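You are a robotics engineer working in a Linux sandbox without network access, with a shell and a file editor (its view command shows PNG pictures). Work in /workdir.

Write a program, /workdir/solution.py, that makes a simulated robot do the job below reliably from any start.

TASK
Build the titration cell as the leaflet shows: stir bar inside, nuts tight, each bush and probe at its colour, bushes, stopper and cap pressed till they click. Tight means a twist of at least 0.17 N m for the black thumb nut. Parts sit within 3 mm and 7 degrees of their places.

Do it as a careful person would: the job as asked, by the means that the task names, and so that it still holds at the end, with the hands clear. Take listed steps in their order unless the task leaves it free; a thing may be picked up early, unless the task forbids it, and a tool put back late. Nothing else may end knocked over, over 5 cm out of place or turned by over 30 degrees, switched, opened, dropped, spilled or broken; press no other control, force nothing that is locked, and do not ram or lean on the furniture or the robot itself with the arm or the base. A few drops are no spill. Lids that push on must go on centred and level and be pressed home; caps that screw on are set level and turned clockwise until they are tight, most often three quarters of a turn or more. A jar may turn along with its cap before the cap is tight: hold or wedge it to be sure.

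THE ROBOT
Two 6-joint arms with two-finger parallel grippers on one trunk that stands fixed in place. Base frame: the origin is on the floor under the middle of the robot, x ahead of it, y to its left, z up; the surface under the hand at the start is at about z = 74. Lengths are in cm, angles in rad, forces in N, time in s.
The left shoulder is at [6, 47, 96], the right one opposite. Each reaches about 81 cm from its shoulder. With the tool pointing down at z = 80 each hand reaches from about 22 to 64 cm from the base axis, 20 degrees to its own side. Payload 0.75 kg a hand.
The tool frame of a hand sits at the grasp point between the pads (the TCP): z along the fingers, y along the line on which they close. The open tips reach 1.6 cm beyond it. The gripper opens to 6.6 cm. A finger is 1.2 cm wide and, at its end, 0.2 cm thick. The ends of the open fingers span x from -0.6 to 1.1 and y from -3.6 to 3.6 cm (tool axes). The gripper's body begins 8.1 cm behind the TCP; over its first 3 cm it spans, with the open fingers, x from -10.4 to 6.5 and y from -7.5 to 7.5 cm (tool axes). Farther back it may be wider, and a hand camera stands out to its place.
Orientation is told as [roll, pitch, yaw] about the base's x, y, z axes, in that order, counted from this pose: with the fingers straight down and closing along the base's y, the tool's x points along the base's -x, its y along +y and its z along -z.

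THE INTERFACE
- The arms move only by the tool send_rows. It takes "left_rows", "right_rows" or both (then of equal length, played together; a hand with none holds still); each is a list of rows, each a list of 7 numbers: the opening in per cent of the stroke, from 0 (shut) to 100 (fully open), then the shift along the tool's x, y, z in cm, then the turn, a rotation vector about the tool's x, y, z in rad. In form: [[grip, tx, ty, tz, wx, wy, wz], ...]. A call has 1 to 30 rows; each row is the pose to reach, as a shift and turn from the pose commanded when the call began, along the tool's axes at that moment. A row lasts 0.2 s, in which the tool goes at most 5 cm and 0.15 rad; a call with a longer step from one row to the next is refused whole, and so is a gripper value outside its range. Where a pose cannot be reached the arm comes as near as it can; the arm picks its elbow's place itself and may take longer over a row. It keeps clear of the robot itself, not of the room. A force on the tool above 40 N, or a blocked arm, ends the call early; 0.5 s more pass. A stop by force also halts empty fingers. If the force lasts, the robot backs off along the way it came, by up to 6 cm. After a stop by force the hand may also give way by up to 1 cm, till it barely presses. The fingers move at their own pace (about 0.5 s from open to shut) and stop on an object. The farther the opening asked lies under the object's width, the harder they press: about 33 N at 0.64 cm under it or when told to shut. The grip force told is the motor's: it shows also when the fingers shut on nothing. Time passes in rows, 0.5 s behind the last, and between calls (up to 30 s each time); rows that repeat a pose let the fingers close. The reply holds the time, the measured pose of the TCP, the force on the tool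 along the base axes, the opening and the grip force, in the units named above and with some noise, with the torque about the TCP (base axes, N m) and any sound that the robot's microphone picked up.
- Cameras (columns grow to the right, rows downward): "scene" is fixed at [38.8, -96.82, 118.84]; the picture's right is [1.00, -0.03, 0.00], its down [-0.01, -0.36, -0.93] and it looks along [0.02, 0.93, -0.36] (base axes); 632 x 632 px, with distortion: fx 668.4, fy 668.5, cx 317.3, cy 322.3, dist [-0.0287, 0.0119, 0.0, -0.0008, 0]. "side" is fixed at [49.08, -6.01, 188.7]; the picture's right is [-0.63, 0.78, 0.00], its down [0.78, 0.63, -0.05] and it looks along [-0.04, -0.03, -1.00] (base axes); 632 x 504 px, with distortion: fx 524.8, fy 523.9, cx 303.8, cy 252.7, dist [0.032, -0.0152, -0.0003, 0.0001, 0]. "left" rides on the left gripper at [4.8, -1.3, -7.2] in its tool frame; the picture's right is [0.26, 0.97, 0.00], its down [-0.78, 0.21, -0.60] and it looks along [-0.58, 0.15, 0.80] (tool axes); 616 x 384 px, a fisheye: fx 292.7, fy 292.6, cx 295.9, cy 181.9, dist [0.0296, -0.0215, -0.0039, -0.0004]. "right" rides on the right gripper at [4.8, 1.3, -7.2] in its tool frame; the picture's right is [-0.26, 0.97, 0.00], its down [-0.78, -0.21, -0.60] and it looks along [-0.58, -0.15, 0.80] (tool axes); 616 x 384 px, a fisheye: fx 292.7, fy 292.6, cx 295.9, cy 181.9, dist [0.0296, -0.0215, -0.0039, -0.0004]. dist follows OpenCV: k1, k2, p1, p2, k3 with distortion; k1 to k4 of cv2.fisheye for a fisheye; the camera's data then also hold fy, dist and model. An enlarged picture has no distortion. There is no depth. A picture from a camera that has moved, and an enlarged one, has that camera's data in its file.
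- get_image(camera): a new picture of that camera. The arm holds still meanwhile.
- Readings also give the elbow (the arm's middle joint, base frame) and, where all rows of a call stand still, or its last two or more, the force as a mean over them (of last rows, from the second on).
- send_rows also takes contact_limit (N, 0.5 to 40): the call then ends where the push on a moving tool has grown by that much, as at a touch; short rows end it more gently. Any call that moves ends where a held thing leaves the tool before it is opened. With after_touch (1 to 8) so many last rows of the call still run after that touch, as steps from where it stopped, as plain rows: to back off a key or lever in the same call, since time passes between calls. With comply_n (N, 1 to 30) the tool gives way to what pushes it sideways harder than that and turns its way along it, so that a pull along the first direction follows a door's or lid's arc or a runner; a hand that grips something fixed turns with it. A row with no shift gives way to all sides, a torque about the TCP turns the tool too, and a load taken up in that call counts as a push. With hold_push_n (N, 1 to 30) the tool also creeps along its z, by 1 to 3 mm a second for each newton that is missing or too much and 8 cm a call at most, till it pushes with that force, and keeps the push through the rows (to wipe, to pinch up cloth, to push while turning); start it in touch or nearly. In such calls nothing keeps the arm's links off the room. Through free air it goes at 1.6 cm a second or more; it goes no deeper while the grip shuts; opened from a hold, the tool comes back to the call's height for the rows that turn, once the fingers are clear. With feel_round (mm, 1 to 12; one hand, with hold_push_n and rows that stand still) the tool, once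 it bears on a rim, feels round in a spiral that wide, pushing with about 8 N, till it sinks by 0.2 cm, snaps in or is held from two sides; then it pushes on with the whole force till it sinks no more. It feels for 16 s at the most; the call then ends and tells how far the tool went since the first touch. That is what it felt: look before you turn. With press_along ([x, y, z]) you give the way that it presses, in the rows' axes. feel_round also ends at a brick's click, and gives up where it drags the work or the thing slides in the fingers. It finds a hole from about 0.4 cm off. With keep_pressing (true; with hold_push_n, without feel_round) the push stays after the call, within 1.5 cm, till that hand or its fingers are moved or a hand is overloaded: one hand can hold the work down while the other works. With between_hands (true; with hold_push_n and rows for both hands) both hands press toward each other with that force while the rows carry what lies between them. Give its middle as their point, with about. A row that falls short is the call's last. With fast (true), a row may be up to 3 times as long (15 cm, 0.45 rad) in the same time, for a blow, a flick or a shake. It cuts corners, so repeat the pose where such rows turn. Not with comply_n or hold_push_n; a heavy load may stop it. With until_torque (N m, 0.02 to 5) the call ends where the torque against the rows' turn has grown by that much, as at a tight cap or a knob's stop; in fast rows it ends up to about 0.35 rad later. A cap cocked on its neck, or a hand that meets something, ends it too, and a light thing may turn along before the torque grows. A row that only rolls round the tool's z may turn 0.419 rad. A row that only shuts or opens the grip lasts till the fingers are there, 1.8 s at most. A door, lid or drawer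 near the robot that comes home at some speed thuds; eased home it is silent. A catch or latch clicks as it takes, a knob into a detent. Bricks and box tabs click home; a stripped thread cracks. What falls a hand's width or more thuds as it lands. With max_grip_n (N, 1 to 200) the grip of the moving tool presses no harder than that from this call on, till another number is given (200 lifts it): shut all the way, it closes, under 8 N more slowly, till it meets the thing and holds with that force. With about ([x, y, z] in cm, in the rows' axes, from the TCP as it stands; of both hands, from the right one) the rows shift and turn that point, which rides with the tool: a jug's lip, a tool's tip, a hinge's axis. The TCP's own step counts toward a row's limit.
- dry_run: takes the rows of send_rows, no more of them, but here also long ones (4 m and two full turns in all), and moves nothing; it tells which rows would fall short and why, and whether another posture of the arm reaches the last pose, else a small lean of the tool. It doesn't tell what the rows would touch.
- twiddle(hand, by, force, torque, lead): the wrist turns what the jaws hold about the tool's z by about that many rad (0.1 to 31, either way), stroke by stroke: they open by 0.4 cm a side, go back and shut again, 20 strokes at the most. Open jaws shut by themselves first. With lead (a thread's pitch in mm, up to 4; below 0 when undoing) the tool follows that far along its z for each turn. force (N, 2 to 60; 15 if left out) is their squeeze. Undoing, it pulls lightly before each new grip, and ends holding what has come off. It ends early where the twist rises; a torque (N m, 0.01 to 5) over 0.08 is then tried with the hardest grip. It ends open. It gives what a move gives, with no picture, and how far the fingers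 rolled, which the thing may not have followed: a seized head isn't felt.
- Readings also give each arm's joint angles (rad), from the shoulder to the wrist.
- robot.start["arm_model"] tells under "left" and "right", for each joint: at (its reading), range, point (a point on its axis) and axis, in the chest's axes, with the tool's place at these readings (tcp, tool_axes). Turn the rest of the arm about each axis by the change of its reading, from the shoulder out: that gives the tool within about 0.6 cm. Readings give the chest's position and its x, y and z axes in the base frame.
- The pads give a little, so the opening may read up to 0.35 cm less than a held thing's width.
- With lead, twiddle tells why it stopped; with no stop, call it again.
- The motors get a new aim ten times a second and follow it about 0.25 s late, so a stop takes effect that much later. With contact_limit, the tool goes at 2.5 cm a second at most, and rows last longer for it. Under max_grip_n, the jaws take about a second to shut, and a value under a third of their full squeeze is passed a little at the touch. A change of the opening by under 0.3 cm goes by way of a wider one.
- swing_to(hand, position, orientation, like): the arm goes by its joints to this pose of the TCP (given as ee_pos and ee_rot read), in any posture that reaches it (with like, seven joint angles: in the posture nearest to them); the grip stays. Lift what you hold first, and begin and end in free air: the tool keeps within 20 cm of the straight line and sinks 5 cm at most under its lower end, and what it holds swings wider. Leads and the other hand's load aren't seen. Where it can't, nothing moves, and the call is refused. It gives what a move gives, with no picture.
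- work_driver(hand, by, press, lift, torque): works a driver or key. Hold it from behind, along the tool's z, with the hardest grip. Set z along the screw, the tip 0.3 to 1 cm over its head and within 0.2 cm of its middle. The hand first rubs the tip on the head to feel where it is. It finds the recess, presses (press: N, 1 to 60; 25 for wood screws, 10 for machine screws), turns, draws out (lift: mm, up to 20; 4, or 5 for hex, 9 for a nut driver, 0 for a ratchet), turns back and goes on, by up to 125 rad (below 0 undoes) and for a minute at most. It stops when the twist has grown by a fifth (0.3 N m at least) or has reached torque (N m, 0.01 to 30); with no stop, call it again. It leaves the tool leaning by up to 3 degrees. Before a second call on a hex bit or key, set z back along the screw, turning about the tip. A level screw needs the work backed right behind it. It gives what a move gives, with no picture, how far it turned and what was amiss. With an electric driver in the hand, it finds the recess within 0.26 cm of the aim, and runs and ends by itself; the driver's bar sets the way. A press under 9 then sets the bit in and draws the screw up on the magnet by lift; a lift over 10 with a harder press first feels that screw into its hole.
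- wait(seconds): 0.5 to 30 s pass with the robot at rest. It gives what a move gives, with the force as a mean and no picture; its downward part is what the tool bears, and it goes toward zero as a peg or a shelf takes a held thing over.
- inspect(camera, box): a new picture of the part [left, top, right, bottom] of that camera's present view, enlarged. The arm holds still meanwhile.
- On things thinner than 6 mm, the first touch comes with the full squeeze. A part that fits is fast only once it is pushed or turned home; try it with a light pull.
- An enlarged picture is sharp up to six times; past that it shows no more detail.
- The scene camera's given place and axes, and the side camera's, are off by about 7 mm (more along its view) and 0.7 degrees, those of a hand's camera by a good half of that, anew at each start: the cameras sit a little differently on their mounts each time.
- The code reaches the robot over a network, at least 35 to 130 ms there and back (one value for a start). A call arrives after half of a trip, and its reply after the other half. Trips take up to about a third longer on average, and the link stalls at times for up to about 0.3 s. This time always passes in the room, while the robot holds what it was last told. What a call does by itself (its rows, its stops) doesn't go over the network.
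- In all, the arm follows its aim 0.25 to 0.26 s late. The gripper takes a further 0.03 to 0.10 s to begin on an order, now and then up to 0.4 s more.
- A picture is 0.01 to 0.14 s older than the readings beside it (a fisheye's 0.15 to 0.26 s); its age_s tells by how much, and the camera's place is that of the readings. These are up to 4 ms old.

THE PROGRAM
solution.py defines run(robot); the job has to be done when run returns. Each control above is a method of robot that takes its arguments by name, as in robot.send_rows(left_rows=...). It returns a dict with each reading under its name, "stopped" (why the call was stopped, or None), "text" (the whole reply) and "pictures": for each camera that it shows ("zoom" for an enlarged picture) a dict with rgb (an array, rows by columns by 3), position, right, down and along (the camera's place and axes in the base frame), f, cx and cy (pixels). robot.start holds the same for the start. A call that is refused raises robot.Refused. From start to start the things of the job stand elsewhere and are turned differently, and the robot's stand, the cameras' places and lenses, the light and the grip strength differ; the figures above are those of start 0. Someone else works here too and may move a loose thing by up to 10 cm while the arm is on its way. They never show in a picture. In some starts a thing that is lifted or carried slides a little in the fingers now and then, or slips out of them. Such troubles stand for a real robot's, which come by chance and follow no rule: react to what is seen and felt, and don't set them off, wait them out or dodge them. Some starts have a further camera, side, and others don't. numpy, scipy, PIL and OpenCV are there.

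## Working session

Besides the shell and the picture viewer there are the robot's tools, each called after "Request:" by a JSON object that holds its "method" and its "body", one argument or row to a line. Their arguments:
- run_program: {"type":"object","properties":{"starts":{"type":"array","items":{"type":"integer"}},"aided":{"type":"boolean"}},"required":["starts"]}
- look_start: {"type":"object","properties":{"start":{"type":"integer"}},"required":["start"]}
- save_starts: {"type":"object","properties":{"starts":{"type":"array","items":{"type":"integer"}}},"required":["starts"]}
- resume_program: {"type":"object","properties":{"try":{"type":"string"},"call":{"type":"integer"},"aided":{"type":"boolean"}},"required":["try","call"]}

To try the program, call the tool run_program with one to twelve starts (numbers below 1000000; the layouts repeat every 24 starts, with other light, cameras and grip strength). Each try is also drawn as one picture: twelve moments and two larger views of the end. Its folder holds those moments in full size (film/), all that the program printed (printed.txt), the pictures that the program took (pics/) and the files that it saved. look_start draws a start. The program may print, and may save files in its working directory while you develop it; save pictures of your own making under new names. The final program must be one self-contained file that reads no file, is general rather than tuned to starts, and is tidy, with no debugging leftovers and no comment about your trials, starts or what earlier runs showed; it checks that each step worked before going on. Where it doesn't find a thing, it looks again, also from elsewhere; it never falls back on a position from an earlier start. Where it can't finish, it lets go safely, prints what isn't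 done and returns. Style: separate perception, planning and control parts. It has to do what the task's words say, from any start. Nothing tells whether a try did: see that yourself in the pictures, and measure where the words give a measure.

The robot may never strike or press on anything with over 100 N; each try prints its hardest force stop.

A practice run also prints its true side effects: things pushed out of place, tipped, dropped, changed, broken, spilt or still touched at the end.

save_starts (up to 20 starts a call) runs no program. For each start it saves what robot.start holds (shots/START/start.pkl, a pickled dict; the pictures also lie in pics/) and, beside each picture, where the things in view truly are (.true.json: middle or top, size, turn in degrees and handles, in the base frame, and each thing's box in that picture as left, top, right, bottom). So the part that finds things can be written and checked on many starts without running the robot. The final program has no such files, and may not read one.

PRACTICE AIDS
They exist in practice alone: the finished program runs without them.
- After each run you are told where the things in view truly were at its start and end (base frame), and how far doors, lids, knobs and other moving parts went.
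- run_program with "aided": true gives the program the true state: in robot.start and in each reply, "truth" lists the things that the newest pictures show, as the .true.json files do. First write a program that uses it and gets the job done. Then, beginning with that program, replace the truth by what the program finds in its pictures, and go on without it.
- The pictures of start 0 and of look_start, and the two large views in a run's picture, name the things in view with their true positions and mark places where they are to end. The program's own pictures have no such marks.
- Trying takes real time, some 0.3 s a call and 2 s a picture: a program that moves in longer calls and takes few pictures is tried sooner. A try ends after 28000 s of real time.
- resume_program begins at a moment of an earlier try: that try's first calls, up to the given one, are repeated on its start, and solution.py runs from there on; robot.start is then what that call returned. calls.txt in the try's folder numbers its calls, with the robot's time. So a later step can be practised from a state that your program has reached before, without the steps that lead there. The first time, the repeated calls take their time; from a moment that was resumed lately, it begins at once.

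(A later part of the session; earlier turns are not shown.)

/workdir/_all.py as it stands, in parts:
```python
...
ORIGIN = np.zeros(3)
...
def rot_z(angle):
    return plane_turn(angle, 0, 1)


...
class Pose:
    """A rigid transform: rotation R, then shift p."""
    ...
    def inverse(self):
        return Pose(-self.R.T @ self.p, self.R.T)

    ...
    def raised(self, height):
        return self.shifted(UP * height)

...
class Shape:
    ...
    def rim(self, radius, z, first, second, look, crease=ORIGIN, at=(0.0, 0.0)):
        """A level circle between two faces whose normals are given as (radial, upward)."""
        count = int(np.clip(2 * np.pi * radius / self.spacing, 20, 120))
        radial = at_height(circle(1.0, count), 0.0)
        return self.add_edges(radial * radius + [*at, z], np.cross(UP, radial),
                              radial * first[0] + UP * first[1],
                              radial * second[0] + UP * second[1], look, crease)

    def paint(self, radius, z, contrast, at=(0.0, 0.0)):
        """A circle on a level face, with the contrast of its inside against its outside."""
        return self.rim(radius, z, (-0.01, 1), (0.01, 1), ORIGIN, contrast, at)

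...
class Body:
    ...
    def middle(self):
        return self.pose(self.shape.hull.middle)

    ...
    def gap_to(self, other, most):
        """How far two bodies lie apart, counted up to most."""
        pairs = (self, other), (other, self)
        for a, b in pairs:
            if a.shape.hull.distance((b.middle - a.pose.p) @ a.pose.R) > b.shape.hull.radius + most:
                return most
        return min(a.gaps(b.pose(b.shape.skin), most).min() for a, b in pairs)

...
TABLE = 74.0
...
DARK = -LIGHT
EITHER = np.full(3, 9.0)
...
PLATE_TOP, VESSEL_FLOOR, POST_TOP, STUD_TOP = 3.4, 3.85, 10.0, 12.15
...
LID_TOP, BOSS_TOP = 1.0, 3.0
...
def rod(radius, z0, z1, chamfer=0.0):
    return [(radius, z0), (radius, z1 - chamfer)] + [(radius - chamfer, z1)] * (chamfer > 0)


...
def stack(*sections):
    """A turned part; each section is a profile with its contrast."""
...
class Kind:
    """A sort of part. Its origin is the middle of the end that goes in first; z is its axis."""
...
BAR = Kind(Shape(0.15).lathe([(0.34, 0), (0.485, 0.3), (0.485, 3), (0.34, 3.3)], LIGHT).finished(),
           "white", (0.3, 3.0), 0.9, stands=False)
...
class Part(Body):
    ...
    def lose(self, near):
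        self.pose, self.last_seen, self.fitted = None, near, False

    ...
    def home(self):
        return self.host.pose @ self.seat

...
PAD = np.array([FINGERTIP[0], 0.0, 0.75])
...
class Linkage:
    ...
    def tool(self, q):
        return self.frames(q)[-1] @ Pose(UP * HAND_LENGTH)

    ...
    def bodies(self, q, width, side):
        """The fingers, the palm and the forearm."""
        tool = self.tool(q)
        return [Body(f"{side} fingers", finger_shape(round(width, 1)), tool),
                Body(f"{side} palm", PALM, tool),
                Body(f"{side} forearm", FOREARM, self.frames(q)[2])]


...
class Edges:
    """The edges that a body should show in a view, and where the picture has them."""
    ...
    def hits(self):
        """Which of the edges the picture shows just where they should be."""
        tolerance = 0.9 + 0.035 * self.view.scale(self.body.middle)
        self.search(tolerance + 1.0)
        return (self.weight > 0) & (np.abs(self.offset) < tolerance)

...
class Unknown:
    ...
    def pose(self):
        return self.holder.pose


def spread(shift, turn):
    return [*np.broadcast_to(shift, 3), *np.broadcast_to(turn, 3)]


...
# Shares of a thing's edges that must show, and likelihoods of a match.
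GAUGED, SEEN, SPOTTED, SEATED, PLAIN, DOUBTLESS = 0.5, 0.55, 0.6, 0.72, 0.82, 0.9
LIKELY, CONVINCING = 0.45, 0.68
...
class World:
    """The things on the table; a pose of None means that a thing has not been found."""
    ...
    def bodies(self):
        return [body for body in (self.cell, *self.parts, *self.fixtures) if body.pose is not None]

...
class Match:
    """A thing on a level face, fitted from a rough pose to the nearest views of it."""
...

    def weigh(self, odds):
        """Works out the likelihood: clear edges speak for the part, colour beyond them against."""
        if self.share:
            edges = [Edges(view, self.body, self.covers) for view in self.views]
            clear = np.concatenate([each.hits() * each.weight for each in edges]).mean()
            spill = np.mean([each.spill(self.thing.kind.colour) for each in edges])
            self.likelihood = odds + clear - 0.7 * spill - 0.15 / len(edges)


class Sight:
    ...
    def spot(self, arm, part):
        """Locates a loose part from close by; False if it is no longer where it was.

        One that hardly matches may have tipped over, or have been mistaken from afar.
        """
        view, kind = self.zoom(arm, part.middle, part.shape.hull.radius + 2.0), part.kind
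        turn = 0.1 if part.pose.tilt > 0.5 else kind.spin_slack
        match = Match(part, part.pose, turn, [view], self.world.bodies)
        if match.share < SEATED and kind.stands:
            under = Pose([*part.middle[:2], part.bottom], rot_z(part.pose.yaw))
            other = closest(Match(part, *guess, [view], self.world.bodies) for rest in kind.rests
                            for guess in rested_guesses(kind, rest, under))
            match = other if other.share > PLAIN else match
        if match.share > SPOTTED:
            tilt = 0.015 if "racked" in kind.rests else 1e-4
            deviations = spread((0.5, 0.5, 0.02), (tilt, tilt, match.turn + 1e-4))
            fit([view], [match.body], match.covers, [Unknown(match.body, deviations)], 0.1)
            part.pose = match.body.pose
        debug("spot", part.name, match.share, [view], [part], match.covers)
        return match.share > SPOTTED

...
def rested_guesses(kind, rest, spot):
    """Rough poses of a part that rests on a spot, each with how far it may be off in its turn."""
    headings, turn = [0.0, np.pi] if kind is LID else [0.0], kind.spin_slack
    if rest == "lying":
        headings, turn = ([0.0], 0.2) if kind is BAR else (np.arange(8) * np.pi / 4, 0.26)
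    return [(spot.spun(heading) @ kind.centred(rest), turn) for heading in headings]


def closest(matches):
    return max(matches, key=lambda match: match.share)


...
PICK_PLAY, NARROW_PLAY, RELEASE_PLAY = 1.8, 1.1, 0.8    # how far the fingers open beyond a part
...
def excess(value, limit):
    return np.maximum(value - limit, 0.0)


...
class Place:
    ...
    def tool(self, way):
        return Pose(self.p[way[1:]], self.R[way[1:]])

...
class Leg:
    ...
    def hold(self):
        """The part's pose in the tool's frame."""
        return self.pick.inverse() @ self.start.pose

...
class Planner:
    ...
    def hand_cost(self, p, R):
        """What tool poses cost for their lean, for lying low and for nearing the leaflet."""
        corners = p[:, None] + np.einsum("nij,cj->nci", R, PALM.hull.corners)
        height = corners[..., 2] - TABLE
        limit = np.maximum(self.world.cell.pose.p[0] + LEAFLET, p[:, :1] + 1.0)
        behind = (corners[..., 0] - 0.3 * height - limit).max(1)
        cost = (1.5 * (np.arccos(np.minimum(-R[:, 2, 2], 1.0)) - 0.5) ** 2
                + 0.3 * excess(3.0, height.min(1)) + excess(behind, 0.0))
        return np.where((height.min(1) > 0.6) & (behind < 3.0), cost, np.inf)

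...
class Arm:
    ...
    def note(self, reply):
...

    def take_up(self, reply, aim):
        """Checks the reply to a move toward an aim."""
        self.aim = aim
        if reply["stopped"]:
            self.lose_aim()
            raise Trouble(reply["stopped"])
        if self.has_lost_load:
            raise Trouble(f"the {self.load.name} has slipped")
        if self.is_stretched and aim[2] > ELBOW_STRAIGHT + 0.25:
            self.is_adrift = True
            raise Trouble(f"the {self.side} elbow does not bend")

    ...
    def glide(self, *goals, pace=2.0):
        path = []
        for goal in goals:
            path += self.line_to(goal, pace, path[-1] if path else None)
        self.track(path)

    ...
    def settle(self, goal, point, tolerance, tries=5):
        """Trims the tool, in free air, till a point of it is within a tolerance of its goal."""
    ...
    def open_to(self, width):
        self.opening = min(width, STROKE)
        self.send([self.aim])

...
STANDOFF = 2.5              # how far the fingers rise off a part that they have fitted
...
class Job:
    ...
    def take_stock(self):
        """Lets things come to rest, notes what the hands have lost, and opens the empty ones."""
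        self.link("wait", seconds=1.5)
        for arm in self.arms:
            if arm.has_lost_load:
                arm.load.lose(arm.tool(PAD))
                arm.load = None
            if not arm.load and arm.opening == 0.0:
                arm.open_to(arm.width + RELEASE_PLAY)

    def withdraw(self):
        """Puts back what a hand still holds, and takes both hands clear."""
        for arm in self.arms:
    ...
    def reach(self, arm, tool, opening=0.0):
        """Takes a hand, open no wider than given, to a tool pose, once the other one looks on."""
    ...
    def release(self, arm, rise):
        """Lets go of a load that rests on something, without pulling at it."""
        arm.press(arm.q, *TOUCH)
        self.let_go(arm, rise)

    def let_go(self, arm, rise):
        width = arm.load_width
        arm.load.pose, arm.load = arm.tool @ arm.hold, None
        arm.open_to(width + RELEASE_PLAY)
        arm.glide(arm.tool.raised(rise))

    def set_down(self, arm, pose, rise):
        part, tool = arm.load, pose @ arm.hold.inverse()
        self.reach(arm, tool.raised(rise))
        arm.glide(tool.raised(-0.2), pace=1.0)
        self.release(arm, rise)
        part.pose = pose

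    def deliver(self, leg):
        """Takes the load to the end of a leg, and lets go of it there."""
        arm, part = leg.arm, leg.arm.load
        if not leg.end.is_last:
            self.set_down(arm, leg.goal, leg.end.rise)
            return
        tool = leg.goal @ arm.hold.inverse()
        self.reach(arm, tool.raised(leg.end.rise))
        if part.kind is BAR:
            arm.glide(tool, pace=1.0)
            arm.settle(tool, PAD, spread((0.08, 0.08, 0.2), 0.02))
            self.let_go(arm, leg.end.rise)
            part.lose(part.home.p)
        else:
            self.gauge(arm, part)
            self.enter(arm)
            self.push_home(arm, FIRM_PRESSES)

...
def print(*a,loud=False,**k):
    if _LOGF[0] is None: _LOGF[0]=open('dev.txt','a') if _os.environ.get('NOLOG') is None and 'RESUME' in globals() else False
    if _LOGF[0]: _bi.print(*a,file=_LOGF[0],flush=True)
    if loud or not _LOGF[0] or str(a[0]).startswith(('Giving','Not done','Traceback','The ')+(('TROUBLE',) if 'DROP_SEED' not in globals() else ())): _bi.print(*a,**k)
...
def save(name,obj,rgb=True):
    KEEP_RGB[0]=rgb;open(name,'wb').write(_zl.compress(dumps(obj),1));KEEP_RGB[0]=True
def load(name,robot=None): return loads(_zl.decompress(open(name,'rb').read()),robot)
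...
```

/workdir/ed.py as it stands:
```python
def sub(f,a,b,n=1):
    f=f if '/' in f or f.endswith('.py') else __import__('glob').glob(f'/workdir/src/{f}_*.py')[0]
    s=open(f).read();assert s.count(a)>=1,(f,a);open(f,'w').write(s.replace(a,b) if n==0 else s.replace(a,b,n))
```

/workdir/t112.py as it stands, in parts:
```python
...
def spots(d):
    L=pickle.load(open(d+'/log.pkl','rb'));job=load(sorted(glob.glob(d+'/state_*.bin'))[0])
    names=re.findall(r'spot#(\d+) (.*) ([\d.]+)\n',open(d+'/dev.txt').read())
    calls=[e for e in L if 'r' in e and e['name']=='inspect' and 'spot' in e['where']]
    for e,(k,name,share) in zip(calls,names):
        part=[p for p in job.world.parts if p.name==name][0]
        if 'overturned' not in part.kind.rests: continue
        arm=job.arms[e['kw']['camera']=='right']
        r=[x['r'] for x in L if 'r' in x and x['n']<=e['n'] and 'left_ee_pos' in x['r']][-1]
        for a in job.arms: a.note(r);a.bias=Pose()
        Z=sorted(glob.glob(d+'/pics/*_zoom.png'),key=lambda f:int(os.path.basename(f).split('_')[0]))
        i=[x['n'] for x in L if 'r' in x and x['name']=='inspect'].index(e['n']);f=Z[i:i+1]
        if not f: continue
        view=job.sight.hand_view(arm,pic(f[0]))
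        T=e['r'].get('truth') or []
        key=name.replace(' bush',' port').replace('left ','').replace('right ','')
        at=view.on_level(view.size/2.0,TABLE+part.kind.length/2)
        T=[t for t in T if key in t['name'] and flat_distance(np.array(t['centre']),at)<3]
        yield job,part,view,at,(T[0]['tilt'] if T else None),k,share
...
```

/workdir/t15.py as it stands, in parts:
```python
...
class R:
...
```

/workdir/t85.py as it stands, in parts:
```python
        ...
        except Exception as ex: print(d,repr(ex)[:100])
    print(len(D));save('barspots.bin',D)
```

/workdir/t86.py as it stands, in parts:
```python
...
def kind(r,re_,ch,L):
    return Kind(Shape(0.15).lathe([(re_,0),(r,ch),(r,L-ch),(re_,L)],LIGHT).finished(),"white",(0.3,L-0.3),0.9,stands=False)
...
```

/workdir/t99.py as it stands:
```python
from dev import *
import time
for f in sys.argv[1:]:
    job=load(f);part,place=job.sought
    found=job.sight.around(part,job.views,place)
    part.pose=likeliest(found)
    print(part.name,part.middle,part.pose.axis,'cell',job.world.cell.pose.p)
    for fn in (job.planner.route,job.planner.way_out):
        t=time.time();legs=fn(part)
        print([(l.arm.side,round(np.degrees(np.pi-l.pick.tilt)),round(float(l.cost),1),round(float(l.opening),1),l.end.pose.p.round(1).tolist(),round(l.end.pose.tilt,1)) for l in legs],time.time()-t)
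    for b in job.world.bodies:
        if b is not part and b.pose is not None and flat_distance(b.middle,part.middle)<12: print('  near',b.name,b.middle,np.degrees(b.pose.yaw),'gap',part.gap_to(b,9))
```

View /tmp/a.png

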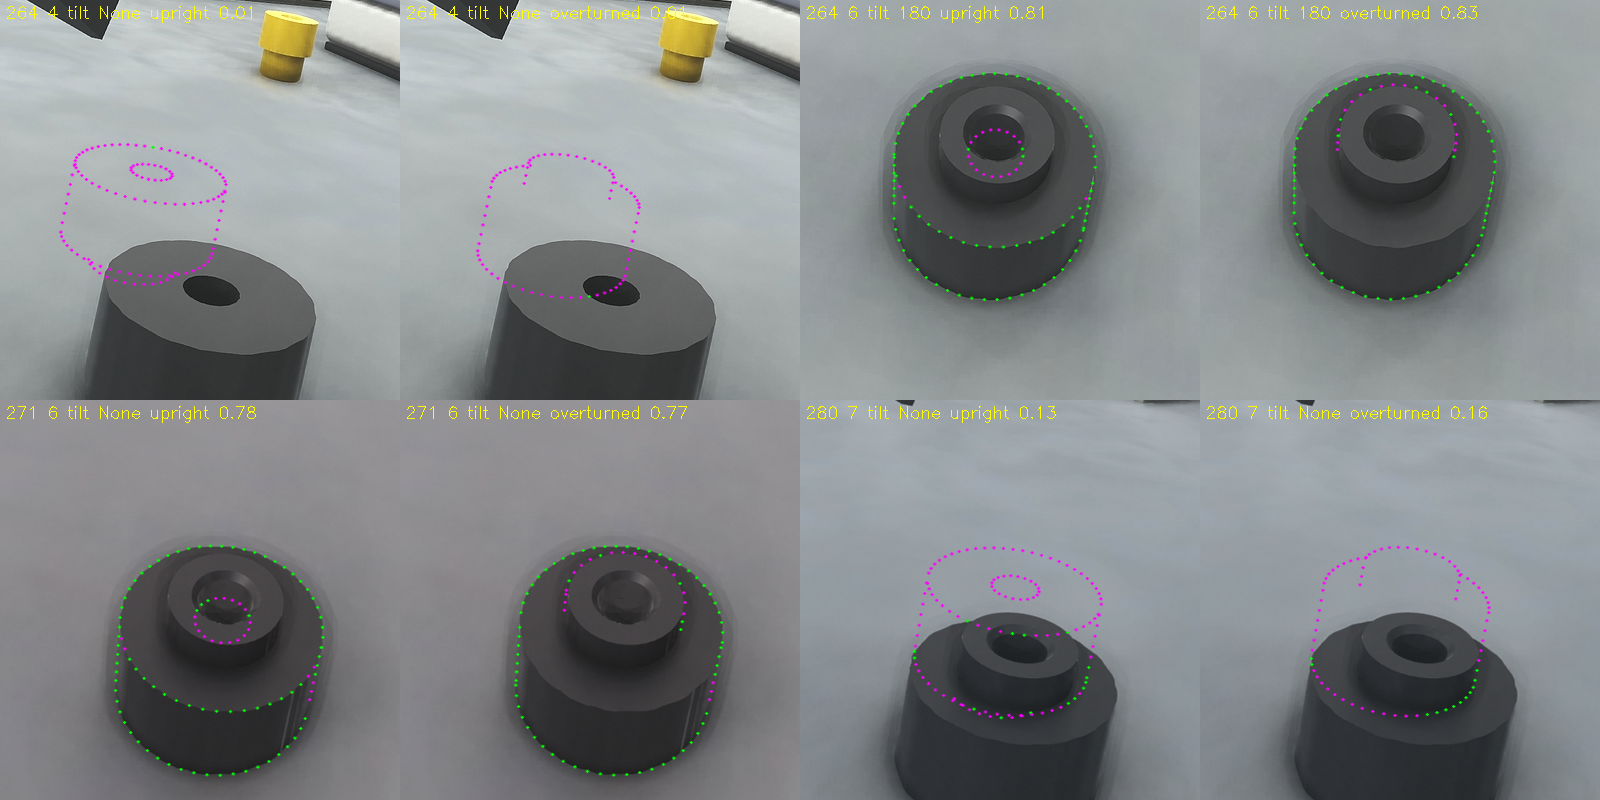

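```bash
cd /workdir && export OMP_NUM_THREADS=1 && sed -n '/^class Edges/,/^def best_move/p' src/d_vision.py; grep -n -A12 "^def support" src/d_vision.py; python3 - <<'EOF'
from ed import sub
sub('t112.py',"""        T=[t for t in T if key""","""        nxt=[x for x in L if 'r' in x and e['n']<x['n']<e['n']+10 and 'shut' in x['where']]
        if not nxt: continue
        arm.note(nxt[0]['r']);at=arm.tool(PAD);arm.note(r)
        T=T+[t for x in L if 'r' in x and e['n']-22<x['n']<e['n'] for t in (x['r'].get('truth') or [])][::-1]
        T=[t for t in T if key""")
EOF
cat > t114.py <<'EOF'
from t112 import *
keep=[]
for d in sorted(glob.glob('runs/05[3-6]_*')):
    try:
        for job,part,view,at,tilt,k,share in spots(d):
            view.arm=None;keep.append((part.name,view,at,tilt,d[5:],k))
    except Exception as e: print(d,repr(e))
save('spots.bin',keep);import collections;print(collections.Counter((k[0].split()[-1],k[3]) for k in keep))
EOF
python3 t114.py
```

```text
class Edges:
    """The edges that a body should show in a view, and where the picture has them."""

    def __init__(self, view, body, covers, most=500):
        self.view, self.body = view, body
        point, tangent, first, second, look, crease = body.shape.edges.transpose(1, 0, 2)
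        toward = unit(body.pose.inverse()(view.pose.p) - point)
        facing = (first * toward).sum(1), (second * toward).sum(1)
        is_outline = (facing[0] > 0) != (facing[1] > 0)
        is_crease = (facing[0] > 0.08) & (facing[1] > 0.08)
        contrast = np.where(is_outline[:, None], look, crease * is_crease[:, None])
        outward = np.where(is_outline[:, None], first + second, second - first)
        keep = np.flatnonzero(np.abs(contrast).sum(1) > 0)
        keep = keep[~body.hides(view.pose.p, body.pose(point[keep]), -0.03)]
        keep = keep[view.shows(body.pose(point[keep]), [c for c in covers if c.name != body.name])]
        keep = keep[::len(keep) // most + 1]
        self.local, self.contrast, self.is_outline = point[keep], contrast[keep], is_outline[keep]
        self.pixels, slopes = view.slopes(body.pose(self.local))
        along = unit(np.einsum("nij,nj->ni", slopes, tangent[keep] @ body.pose.R.T))
        across = along[:, ::-1] * [1, -1]
        side = np.einsum("ni,nij,nj->n", across, slopes, outward[keep] @ body.pose.R.T)
        self.along, self.across = along, across * np.sign(side)[:, None]
        self.found = self.pixels.copy()
        self.weight, self.offset = np.zeros((2, len(keep)))

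    def __len__(self):
        return len(self.local)

    def steps(self, colour_steps):
        """How strongly colour steps (outside to inside) agree with the expected contrast."""
        contrast = self.contrast.reshape(len(self), *[1] * (colour_steps.ndim - 2), 3)
        either = np.linalg.norm(colour_steps, axis=-1) * 0.5
        return np.where(contrast[..., 0] == EITHER[0], either, (colour_steps * contrast).sum(-1))

    def search(self, reach):
        """Looks for each edge up to reach pixels to either side of where it should be."""
        if not len(self):
            return self
        pitch = 0.5 if reach < 6 else 1.0
        half = int(reach / pitch) + 3
        offsets = np.arange(-half, half + 1) * pitch
        line = self.pixels[:, None] + self.across[:, None] * offsets[:, None]
        sigma = 0.6 if reach < 6 else 1.0
        colours = sum(self.view.sample(line + s * self.along[:, None], sigma)
                      for s in (-1.2, 0.0, 1.2)) / 3
        span = round(1 / pitch)
        strength = self.steps(colours[:, :-2 * span] - colours[:, 2 * span:])
        offsets = offsets[span:-span]
        inner = strength[:, 1:-1]
        peak = (inner >= strength[:, :-2]) & (inner > strength[:, 2:]) & (inner > FAINTEST_STEP)
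        merit = peak * np.sqrt(np.clip(inner, 0, 90)) * np.exp(-(offsets[1:-1] / reach) ** 2)
        rows, best = np.arange(len(self)), merit.argmax(1)
        a, b, c = (strength[rows, best + k] for k in range(3))
        fraction = np.clip(0.5 * (a - c) / np.minimum(a - 2 * b + c, -1e-6), -0.5, 0.5)
        self.offset = offsets[best + 1] + fraction * pitch
        self.found = self.pixels + self.across * self.offset[:, None]
        self.weight = (merit[rows, best] > 0) * np.clip(b / CLEAR_STEP, 0.0, 1.0)
        return self

    def hits(self):
        """Which of the edges the picture shows just where they should be."""
        tolerance = 0.9 + 0.035 * self.view.scale(self.body.middle)
        self.search(tolerance + 1.0)
        return (self.weight > 0) & (np.abs(self.offset) < tolerance)

    def spill(self, colour):
        """The share of the outline, all sides counting alike, beyond which a colour goes on."""
        across = self.across[self.is_outline]
        if len(across) < 8:
            return 0.3
        margin = 1.0 + 0.08 * self.view.scale(self.body.middle)
        beyond = self.pixels[self.is_outline] + across * margin
        columns, rows = np.clip(beyond.round().astype(int), 0, self.view.size - 1).T
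        return np.average(self.view.masks[colour][rows, columns],
                          weights=1 / np.exp(4 * across @ across.T).sum(1))

    def score(self, pixels, sigma):
        """How well the edges match at other pixels (n x trials x 2), for each trial."""
        def step(direction):
            reach = direction[:, None] * 1.3 * sigma
            return self.steps(self.view.sample(pixels - reach, sigma)
                              - self.view.sample(pixels + reach, sigma))

        across, along = step(self.across), np.abs(step(self.along))
        match = (across - along * (across > 0)) / (np.abs(across) + along + 0.3 * CLEAR_STEP)
        return (match * self.view.contains(pixels)).sum(0)


class Unknown:
    """The pose of a view or body, to be estimated under a Gaussian prior along the base axes."""

    def __init__(self, holder, deviations, prior=None):
        self.holder, self.prior = holder, prior or holder.pose
        self.root = np.diag(1 / np.array(deviations, float))
        self.covariance = np.diag(deviations) ** 2

    @property
    def pose(self):
        return self.holder.pose


def spread(shift, turn):
    return [*np.broadcast_to(shift, 3), *np.broadcast_to(turn, 3)]


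def fit(views, bodies, covers, unknowns, reach, ties=()):
    """Moves the unknowns till the bodies' edges lie on those in the pictures.

    covers are the things that may hide them; reach is the first search range in cm.
    A tie (a, b, expected, deviations) holds unknown b near a pose expected in the frame of a.
    """
    count = 6 * len(unknowns)
    for stage in (1.0, 0.5, 0.2, 0.0, 0.0):
        found = []
        for view, body in itertools.product(views, bodies):
            edges = Edges(view, body, covers)
            if len(edges):
                scale = np.median(view.scale(body.pose(edges.local)))
                pixels = float(np.clip(stage * reach * scale, 2.0 + 0.02 * scale, 40.0))
                found.append((edges.search(pixels), pixels, 0.7 + 0.008 * scale))
        for _ in range(3):
            normal, pull = np.zeros((count, count)), np.zeros(count)

            def add(rows, misses):
                normal[:] += rows.T @ rows
                pull[:] += rows.T @ misses

            for k, unknown in enumerate(unknowns):
                rows = np.zeros((6, count))
                rows[:, 6 * k:6 * k + 6] = unknown.root
                add(rows, unknown.root @ unknown.pose.twist_to(unknown.prior))
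            for tie in ties:
                add(*tie_rows(tie, unknowns))
            for edges, pixels, noise in found:
                add(*edge_rows(edges, unknowns, max(0.5 * noise, 0.2 * pixels), noise))
            step = np.linalg.solve(normal, pull)
            for k, unknown in enumerate(unknowns):
                unknown.holder.pose = unknown.pose.nudged(step[6 * k:6 * k + 6])
    covariance = np.linalg.inv(normal)
    for k, unknown in enumerate(unknowns):
        unknown.covariance = covariance[6 * k:6 * k + 6, 6 * k:6 * k + 6]


def edge_rows(edges, unknowns, softness, noise):
    points = edges.body.pose(edges.local)
    pixels, slopes = edges.view.slopes(points)
    miss = ((edges.found - pixels) * edges.across).sum(1)
    gradient = np.einsum("ni,nij->nj", edges.across, slopes)
    rows = np.zeros((len(edges), 6 * len(unknowns)))
    for k, unknown in enumerate(unknowns):
        sign = (unknown.holder is edges.body) - (unknown.holder is edges.view)
        if sign:
            rows[:, 6 * k:6 * k + 6] = sign * np.c_[gradient,
                                                    np.cross(points - unknown.pose.p, gradient)]
    root = np.sqrt(edges.weight / (1 + (miss / softness) ** 2)) / max(noise, 2 * softness)
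    return rows * root[:, None], miss * root


def tie_rows(tie, unknowns):
    a, b, expected, deviations = tie
    root = np.diag(1 / np.array(deviations, float))
    rows = np.zeros((6, 6 * len(unknowns)))
    i, j = 6 * unknowns.index(a), 6 * unknowns.index(b)
    rows[:, i:i + 6], rows[:, j:j + 6] = -root @ lever(b.pose.p - a.pose.p), root
    return rows, root @ b.pose.twist_to(a.pose @ expected)


def support(views, bodies, covers, least=12):
    """The share of the expected edges that the pictures show; 0 if too few are in view."""
    hits = np.concatenate([Edges(view, body, covers).hits()
                           for view, body in itertools.product(views, bodies)])
    return float(hits.mean()) if len(hits) >= least else 0.0


def in_sight(view, bodies, covers, least=40):
    """Whether a view should show enough of some bodies' edges to be located by them."""
    return sum(len(Edges(view, body, covers)) for body in bodies) >= least


def best_move(views, bodies, covers, twists, about, grain):
277:def support(views, bodies, covers, least=12):
278-    """The share of the expected edges that the pictures show; 0 if too few are in view."""
279-    hits = np.concatenate([Edges(view, body, covers).hits()
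280-                           for view, body in itertools.product(views, bodies)])
281-    return float(hits.mean()) if len(hits) >= least else 0.0
282-
283-
284-def in_sight(view, bodies, covers, least=40):
285-    """Whether a view should show enough of some bodies' edges to be located by them."""
286-    return sum(len(Edges(view, body, covers)) for body in bodies) >= least
287-
288-
289-def best_move(views, bodies, covers, twists, about, grain):
Counter({('bush', 0): 112, ('nut', 0): 42, ('bush', 90): 36, ('stopper', 0): 26, ('cap', 0): 15, ('stopper', 90): 14, ('cap', 90): 9, ('nut', 90): 8, ('nut', 180): 5, ('bush', 180): 5, ('stopper', 180): 4, ('cap', 180): 3, ('nut', 179): 2, ('cap', 178): 1, ('cap', 179): 1, ('bush', 179): 1})
```

```bash
cd /workdir && export OMP_NUM_THREADS=1 && python3 - <<'EOF'
from ed import sub
sub('b','''def tipped(radius, length):''','''def nut_shape():
    shape = stack((rod(0.72, 0, 0.4), DARK), (rod(1.24, 0.4, 1.5), DARK)).paint(0.34, 1.5, DARK)
    for radius, z in ((0.72, 0.0), (0.72, 0.4), (1.24, 0.4)):
        shape.rim(radius, z, (0, -1), (1, 0), ORIGIN, EITHER)
    return shape


def tipped(radius, length):''')
sub('b','''NUT = Kind(stack((rod(0.72, 0, 0.4), DARK), (rod(1.24, 0.4, 1.5), DARK)).paint(0.34, 1.5, DARK),
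           "black", (0.5, 1.5), 2.5, STUD_TOP - POST_TOP - LID_TOP, thread=0.62)''','''NUT = Kind(nut_shape(), "black", (0.5, 1.5), 2.5, STUD_TOP - POST_TOP - LID_TOP, thread=0.62)''')
EOF
cat > t115.py <<'EOF'
from dev import *
W=World();N={p.name:p for p in W.parts}
for i,(name,view,at,tilt,d,k) in enumerate(load('spots.bin')):
    if i%2!=int(sys.argv[1]) or 'bush' in name and tilt==0 and i%6>1: continue
    part=N[name];out=[]
    for rest in part.kind.rests:
        m=closest(Match(part,*g,[view],[]) for g in rested_guesses(part.kind,rest,Pose([*at[:2],TABLE])))
        h=Edges(m.views[0],m.body,[]).hits() if m.views else np.zeros(1)
        out.append('%.2f/%d'%(m.share,2*h.sum()-len(h)))
    print(name.split()[-1],round(tilt/90)*90,*out,d,k,flush=True)
EOF
time (python3 t115.py 0 > /tmp/s1.txt & python3 t115.py 1 > /tmp/s2.txt; wait); sort /tmp/s1.txt /tmp/s2.txt | awk '{k=$1" "$2; n[k]++; s[k]=s[k]" | "$3" "$4" "$5} END{for(k in n) print k, n[k], s[k]}' | sed 's/0\././g' | sort
```

```text
bush 0 36  | .83/65 .35/-27 .29/-31 | .84/68 .53/4 .32/-27 | .85/67 .55/8 .30/-31 | .86/69 .53/4 .30/-30 | .86/69 .53/5 .41/-14 | .86/70 .58/12 .32/-28 | .86/71 .53/4 .37/-19 | .87/68 .43/-11 .41/-14 | .87/69 .41/-14 .38/-18 | .87/71 .64/22 .42/-12 | .87/71 .67/26 .45/-8 | .87/72 .55/7 .45/-8 | .87/73 .53/4 .36/-21 | .87/73 .55/8 .39/-17 | .88/72 .39/-16 .34/-24 | .88/72 .60/15 .39/-16 | .88/73 .55/8 .38/-18 | .88/74 .51/2 .37/-20 | .89/70 .35/-23 .34/-24 | .89/70 .43/-11 .38/-18 | .89/71 .45/-7 .37/-20 | .89/74 .67/26 .41/-14 | .90/73 .48/-3 .37/-20 | .90/75 .56/9 .47/-5 | .91/75 .44/-9 .37/-20 | .91/75 .49/-2 .33/-23 | .91/76 .59/13 .41/-13 | .94/62 .43/-8 .32/-20 | .94/80 .38/-17 .28/-29 | .95/80 .34/-24 .42/-13 | .99/81 .52/2 .43/-9 | 1.00/64 .21/-43 .49/-1 | 1.00/64 .24/-40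 .39/-19 | 1.00/66 .22/-42 .42/-13 | 1.00/66 .26/-36 .49/-1 | 1.00/67 .24/-54 .42/-13
bush 180 6  | .25/-50 .43/-11 .95/69 | .26/-48 .41/-15 .95/67 | .26/-48 .44/-9 .95/68 | .33/-33 .40/-15 .92/63 | .34/-32 .63/19 .93/66 | .38/-24 .46/-7 .92/64
bush 90 36  | .13/-65 .95/68 .24/-40 | .19/-57 .81/60 .49/-1 | .19/-60 .77/48 .46/-6 | .20/-58 .95/69 .17/-50 | .20/-59 .78/50 .45/-8 | .21/-56 .75/45 .42/-12 | .21/-56 .78/49 .41/-14 | .21/-58 .79/51 .42/-13 | .23/-53 .78/49 .42/-12 | .24/-48 .79/56 .55/8 | .27/-41 .93/74 .21/-44 | .28/-41 .87/64 .33/-26 | .28/-44 .80/52 .45/-8 | .29/-39 .77/53 .50/0 | .30/-37 .85/68 .53/5 | .30/-40 .82/56 .43/-11 | .31/-34 .84/66 .61/16 | .32/-33 .76/50 .64/22 | .32/-34 .88/75 .61/16 | .32/-35 .82/55 .45/-8 | .34/-32 .81/54 .37/-20 | .35/-29 .76/47 .50/0 | .35/-30 .81/54 .47/-4 | .36/-27 .78/49 .43/-11 | .36/-28 .82/57 .45/-7 | .37/-25 .82/62 .55/8 | .39/-13 .97/71 .47/-5 | .39/-19 .80/54 .52/3 | .40/-19 .74/47 .48/-3 | .40/-19 .97/72 .55/7 | .42/-9 .95/67 .35/-27 | .42/-9 .97/71 .49/-1 | .43/-8 .95/77 .36/-26 | .49/-1 .99/73 .38/-22 | .53/3 .97/71 .36/-25 | .54/5 .97/71 .51/1
cap 0 15  | .90/59 .46/-6 .55/8 | .92/78 .41/-11 .65/29 | .92/79 .45/-9 .65/29 | .94/79 .43/-13 .63/25 | .94/83 .47/-6 .65/29 | .95/80 .42/-15 .63/24 | .96/81 .38/-23 .65/29 | .98/100 .43/-14 .65/29 | .98/81 .41/-11 .58/15 | .98/81 .46/-8 .60/19 | .98/85 .46/-7 .64/27 | .99/82 .43/-14 .64/26 | .99/83 .39/-20 .62/22 | 1.00/88 .42/-15 .64/27 | 1.00/88 .46/-8 .64/27
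cap 180 5  | .64/23 .43/-13 .84/65 | .66/27 .43/-9 .77/49 | .67/30 .44/-12 .79/55 | .73/39 .41/-17 .80/57 | .75/43 .46/-8 .83/62
cap 90 9  | .25/-52 1.00/59 .36/-27 | .26/-41 .70/39 .23/-50 | .27/-48 .97/87 .43/-13 | .30/-35 .71/44 .27/-44 | .30/-42 .98/90 .39/-21 | .36/-30 1.00/61 .37/-25 | .38/-24 .97/66 .37/-25 | .38/-24 1.00/60 .33/-33 | .43/-12 .89/72 .32/-35
nut 0 42  | .78/66 .35/-31 .29/-54 | .79/62 .42/-20 .60/28 | .79/64 .42/-19 .32/-46 | .80/67 .40/-19 .33/-44 | .80/68 .48/-6 .36/-36 | .81/66 .43/-19 .52/4 | .82/68 .55/10 .47/-8 | .82/70 .43/-16 .55/14 | .82/73 .44/-14 .30/-51 | .82/73 .45/-12 .28/-55 | .82/73 .45/-13 .27/-58 | .84/78 .32/-40 .36/-34 | .85/74 .43/-17 .33/-45 | .85/74 .48/-4 .63/35 | .85/75 .45/-11 .62/32 | .85/75 .53/6 .63/34 | .85/75 .56/13 .57/20 | .85/77 .42/-20 .58/21 | .85/83 .38/-30 .36/-35 | .86/76 .42/-22 .30/-55 | .86/76 .42/-22 .34/-41 | .86/76 .44/-13 .31/-51 | .86/76 .50/0 .58/23 | .86/77 .53/6 .63/35 | .86/77 .60/21 .59/23 | .86/81 .44/-13 .22/-73 | .86/84 .42/-16 .39/-27 | .87/79 .59/23 .36/-38 | .88/80 .47/-9 .61/28 | .89/82 .47/-7 .33/-46 | .89/82 .51/2 .65/40 | .89/83 .45/-13 .48/-5 | .90/85 .43/-19 .33/-46 | .90/85 .47/-9 .52/6 | .90/86 .48/-5 .33/-46 | .91/77 .36/-24 .32/-43 | .91/86 .43/-17 .34/-41 | .91/86 .44/-16 .24/-69 | .91/86 .50/0 .29/-56 | .92/90 .48/-4 .38/-32 | .92/90 .54/9 .34/-42 | .93/92 .52/6 .64/37
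nut 180 7  | .71/47 .38/-33 .94/112 | .76/60 .33/-43 .97/117 | .78/59 .62/31 .79/78 | .78/60 .46/-12 .84/93 | .79/62 .61/30 .82/86 | .81/65 .56/16 .86/96 | .81/67 .36/-38 .92/110
nut 90 8  | .17/-60 .88/86 .27/-51 | .18/-47 .78/41 .40/-17 | .33/-32 .44/-12 .32/-42 | .34/-30 .85/90 .43/-15 | .41/-17 .89/93 .41/-20 | .44/-11 .82/74 .56/14 | .49/-1 .91/92 .48/-5 | .51/1 .91/62 .37/-26
stopper 0 26  | .00/-1 .00/-1 .00/-1 | .03/-76 .04/-72 .04/-72 | .91/75 .55/8 .29/-31 | .91/75 .57/10 .40/-15 | .95/82 .51/2 .22/-42 | .97/83 .47/-4 .31/-20 | .97/85 .50/0 .31/-28 | .97/88 .44/-9 .33/-25 | .98/90 .47/-4 .37/-19 | .99/78 .41/-14 .58/12 | .99/89 .46/-6 .30/-30 | .99/89 .49/-2 .39/-16 | 1.00/80 .42/-10 .63/21 | 1.00/80 .44/-7 .58/12 | 1.00/80 .44/-7 .58/13 | 1.00/80 .46/-5 .60/15 | 1.00/80 .48/-3 .53/5 | 1.00/80 .50/0 .64/22 | 1.00/80 .52/2 .63/20 | 1.00/81 .40/-15 .45/-7 | 1.00/81 .43/-10 .61/17 | 1.00/93 .43/-10 .40/-15 | 1.00/94 .46/-6 .42/-12 | 1.00/95 .41/-13 .37/-19 | 1.00/95 .48/-3 .35/-23 | 1.00/96 .41/-13 .36/-21
stopper 180 4  | .26/-43 .45/-6 .92/62 | .29/-39 .39/-17 .92/60 | .33/-30 .44/-9 .97/70 | .41/-17 .46/-6 .94/64
stopper 90 14  | .22/-50 .85/65 .32/-27 | .23/-48 .80/56 .44/-9 | .27/-41 .70/37 .43/-11 | .28/-40 .71/38 .44/-9 | .29/-38 .70/36 .34/-24 | .33/-32 .96/71 .35/-22 | .34/-30 .74/44 .57/10 | .38/-20 .79/46 .33/-29 | .43/-13 .79/53 .66/23 | .49/-2 1.00/73 .51/2 | .53/4 .96/65 .51/1 | .54/6 .97/74 .41/-14 | .54/6 .99/69 .55/9 | .56/10 .97/67 .47/-5
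real	0m43.745s
user	1m20.259s
sys	0m3.433s
```

```bash
cd /workdir && export OMP_NUM_THREADS=1 && grep -n PLAIN src/*.py; python3 - <<'EOF'
from ed import sub
sub('e','0.5, 0.55, 0.6, 0.72, 0.82, 0.9','0.5, 0.55, 0.6, 0.72, 0.75, 0.9')
sub('e','''    def weigh(self, odds):''','''    @property
    def evidence(self):
        """How many more of its edges show than fail to."""
        count = sum(len(Edges(view, self.body, self.covers)) for view in self.views)
        return (2 * self.share - 1) * count

    def weigh(self, odds):''')
sub('e','''    return max(matches, key=lambda match: match.share)''','''    return max(matches, key=lambda match: match.evidence)''')
sub('e','''        One that hardly matches may have tipped over, or have been mistaken from afar.
''','''        One that hardly matches or was once lost may rest in another way than it seemed from afar.
''')
sub('e','''        if match.share < SEATED and kind.stands:
            under = Pose([*part.middle[:2], part.bottom], rot_z(part.pose.yaw))
            other = closest(Match(part, *guess, [view], self.world.bodies) for rest in kind.rests
                            for guess in rested_guesses(kind, rest, under))
            match = other if other.share > PLAIN else match
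''','''        if kind.stands and (match.share < SEATED or part.last_seen is not None):
            under = Pose([*part.middle[:2], part.bottom], rot_z(part.pose.yaw))
            others = [Match(part, *guess, [view], self.world.bodies) for rest in kind.rests
                      for guess in rested_guesses(kind, rest, under)]
            match = closest([match, *(other for other in others if other.share > PLAIN)])
''')
sub('f','''        cost = (1.5 * (np.arccos(np.minimum(-R[:, 2, 2], 1.0)) - 0.5) ** 2
                + 0.3 * excess''','''        lean = np.arccos(np.minimum(-R[:, 2, 2], 1.0))
        cost = (1.5 * (lean - 0.5) ** 2 + 50.0 * excess(lean, 1.1)
                + 0.3 * excess''')
sub('h','''            self.set_down(arm, leg.goal, leg.end.rise)
            return
        tool = leg.goal @ arm.hold.inverse()
        self.reach(arm, tool.raised(leg.end.rise))
        if part.kind is BAR:
            arm.glide(tool, pace=1.0)
            arm.settle(tool, PAD, spread((0.08, 0.08, 0.2), 0.02))
            self.let_go(arm, leg.end.rise)
            part.lose(part.home.p)
        else:
''','''            self.set_down(arm, leg.goal, leg.end.rise)
            return
        tool = leg.goal @ arm.hold.inverse()
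        self.reach(arm, tool.raised(leg.end.rise))
        if part.kind is BAR:
            arm.glide(tool, pace=1.0)
            arm.settle(tool, PAD, spread((0.08, 0.08, 0.2), 0.02))
            self.let_go(arm, leg.end.rise)
            part.lose(part.home.p)
        else:
''')
sub('h','''        """Lets things come to rest, notes what the hands have lost, and opens the empty ones."""
''','''        """Lets things come to rest, and opens the hands whose load is lost or in its seat."""
''')
sub('h','''                arm.load = None
            if not arm.load and arm.opening == 0.0:
                arm.open_to(arm.width + RELEASE_PLAY)
''','''                arm.load = None
            if arm.has_seated_load:
                self.release(arm, STANDOFF)
            elif not arm.load and arm.opening == 0.0:
                arm.open_to(arm.width + RELEASE_PLAY)
''')
sub('g','''    def take_up(self, reply, aim):''','''    @property
    def has_seated_load(self):
        return (self.load is not None and self.load.kind.entry > 0.0
                and np.linalg.norm(self.tool(self.hold.p) - self.load.home.p) < 0.5)

    def take_up(self, reply, aim):''')
EOF
python3 t15.py "range(12)" > /tmp/r1.txt & python3 t15.py "range(12,24)" > /tmp/r2.txt; wait; cat /tmp/r1.txt /tmp/r2.txt > /tmp/routes_after.txt; diff <(sed 's/([0-9]*s)//g; s/ [0-9]*$//' /tmp/routes_before.txt) <(sed 's/([0-9]*s)//g; s/ [0-9]*$//' /tmp/routes_after.txt) && echo same routes
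python3 t99.py runs/056_start271/find_0*.bin runs/056_start266/find_0*.bin | grep -v near; python3 - <<'EOF'
import pickle,numpy as np
from dev import *
L=pickle.load(open('runs/056_start266/log.pkl','rb'))
n,sight,arm,part,views,slack=load('runs/056_start266/gauge_016.bin')
for e in L:
    if 'r' in e and 300<e['n']<316:
        arm.note(e['r']);print(e['n'],e['name'],e['where'][-4:-1],round(arm.height,2),arm.tool(arm.hold.p)-part.home.p,np.round(arm.q,2),[(round(float(b.gap_to(o,3)),2),b.name,o.name) for b in arm.bodies() for o in sight.world.bodies if o is not part and b.gap_to(o,3)<1])
EOF
```

```text
src/e_perception.py:6:GAUGED, SEEN, SPOTTED, SEATED, PLAIN, DOUBTLESS = 0.5, 0.55, 0.6, 0.72, 0.82, 0.9
src/e_perception.py:382:            match = other if other.share > PLAIN else match
same routes
    match left thumb nut 1.00@55.0,19.5,74.7 0.69@55.1,19.5,74.7
left thumb nut [55.   19.54 74.75] [0. 0. 1.] cell [47.57  0.07 74.  ]
[('left', 28, 2.3, 4.3, [49.0, 7.9, 85.0], 0.0)] 0.1551191806793213
[] 1.8596649169921875e-05
    match orange bush 0.95@54.9,19.5,75.1 0.80@54.7,19.7,75.1 0.56@54.5,19.5,75.0
orange bush [54.89 19.51 75.1 ] [ 0. -0. -1.] cell [47.57  0.07 74.  ]
[('left', 54, 4.6, 3.8, [44.9, 24.5, 75.0], 1.6), ('left', 20, 11.3, 3.8, [48.7, 3.1, 84.2], 0.0)] 6.151575565338135
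[('left', 30, 2.7, 3.8, [54.9, 14.5, 76.2], 3.1)] 0.16127586364746094
    match left thumb nut 1.05@36.2,16.9,74.7 0.77@36.3,16.8,74.7 0.39@36.1,17.6,75.2
left thumb nut [36.18 16.91 74.75] [0. 0. 1.] cell [53.19 -5.27 74.  ]
[('left', 42, 2.5, 4.3, [54.6, 2.5, 85.0], 0.0)] 0.06526756286621094
[] 1.5020370483398438e-05
    match orange bush 0.94@36.1,1.8,75.1 0.77@36.0,2.0,75.1 0.50@35.9,1.9,75.0
orange bush [36.13  1.79 75.1 ] [ 0. -0. -1.] cell [53.19 -5.27 74.  ]
[('left', 54, 4.6, 3.8, [41.0, 16.9, 75.0], 1.6), ('left', 20, 11.9, 3.8, [54.3, -2.1, 84.0], 0.0)] 6.613550662994385
[('right', 30, 2.6, 3.8, [36.0, 6.9, 76.2], 3.1)] 0.14332008361816406
301 send_rows ['settle', 'track', 'send'] 1.75 [ 0.15 -0.22  1.75] [-0.55  1.06  0.89 -1.4   0.96 -1.33] [(0.86, 'left fingers', 'cell'), (0.36, 'left fingers', 'left thumb nut')]
302 send_rows ['settle', 'track', 'send'] 1.55 [ 0.1  -0.12  1.55] [-0.55  1.06  0.89 -1.39  0.96 -1.35] [(0.82, 'left fingers', 'cell'), (0.25, 'left fingers', 'left thumb nut')]
303 send_rows ['settle', 'track', 'send'] 1.76 [ 0.16 -0.24  1.76] [-0.55  1.06  0.89 -1.41  0.96 -1.33] [(0.87, 'left fingers', 'cell'), (0.37, 'left fingers', 'left thumb nut')]
304 send_rows ['settle', 'track', 'send'] 1.27 [ 0.01 -0.05  1.27] [-0.55  1.06  0.89 -1.38  0.96 -1.36] [(0.74, 'left fingers', 'cell'), (0.98, 'left fingers', 'lid'), (0.16, 'left fingers', 'left thumb nut')]
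305 send_rows ['settle', 'track', 'send'] 1.42 [ 0.01 -0.08  1.42] [-0.55  1.06  0.89 -1.38  0.96 -1.36] [(0.74, 'left fingers', 'cell'), (0.17, 'left fingers', 'left thumb nut')]
306 send_rows ['settle', 'track', 'send'] 1.32 [-0.01 -0.07  1.32] [-0.55  1.06  0.9  -1.39  0.96 -1.34] [(0.72, 'left fingers', 'cell'), (0.96, 'left fingers', 'lid'), (0.15, 'left fingers', 'left thumb nut')]
307 send_rows ['enter', 'track', 'send'] 1.01 [-0.05 -0.06  1.01] [-0.55  1.07  0.9  -1.4   0.96 -1.33] [(0.69, 'left fingers', 'cell'), (0.67, 'left fingers', 'lid'), (-0.11, 'left fingers', 'left thumb nut')]
308 send_rows ['glide', 'track', 'send'] 0.92 [ 0.12 -0.2   0.92] [-0.55  1.08  0.88 -1.43  0.97 -1.3 ] [(0.85, 'left fingers', 'cell'), (0.44, 'left fingers', 'lid'), (-0.08, 'left fingers', 'left thumb nut')]
309 send_rows ['glide', 'track', 'send'] 0.8 [ 0.15 -0.2   0.8 ] [-0.54  1.09  0.89 -1.45  0.97 -1.28] [(0.89, 'left fingers', 'cell'), (0.31, 'left fingers', 'lid'), (-0.04, 'left fingers', 'left thumb nut')]
310 wait ['install', 'persist', 'take_stock'] 0.07 [ 0.07 -0.15  0.07] [-0.55  1.09  0.89 -1.45  0.96 -1.28] [(0.78, 'left fingers', 'cell'), (-0.11, 'left fingers', 'lid'), (-0.14, 'left fingers', 'left thumb nut')]
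311 send_rows ['glide', 'track', 'send'] 0.23 [-0.03  0.15  0.23] [-0.54  1.08  0.91 -1.43  0.96 -1.29] [(0.68, 'left fingers', 'cell'), (0.05, 'left fingers', 'lid'), (-0.22, 'left fingers', 'left thumb nut')]
312 wait ['install', 'persist', 'take_stock'] 0.25 [-0.01  0.14  0.25] [-0.54  1.08  0.91 -1.43  0.96 -1.29] [(0.69, 'left fingers', 'cell'), (0.06, 'left fingers', 'lid'), (-0.2, 'left fingers', 'left thumb nut')]
313 send_rows ['cross', 'track', 'send'] 0.42 [-0.02  0.23  0.42] [-0.54  1.07  0.9  -1.39  0.96 -1.34] [(0.71, 'left fingers', 'cell'), (0.29, 'left fingers', 'lid'), (-0.18, 'left fingers', 'left thumb nut')]
314 wait ['install', 'persist', 'take_stock'] 0.45 [-0.02  0.22  0.45] [-0.54  1.07  0.9  -1.39  0.96 -1.34] [(0.71, 'left fingers', 'cell'), (0.3, 'left fingers', 'lid'), (-0.18, 'left fingers', 'left thumb nut')]
315 send_rows ['cross', 'track', 'send'] 7.61 [-0.01  0.13  7.61] [-0.54  0.96  0.87 -1.3   1.   -1.52] []
```

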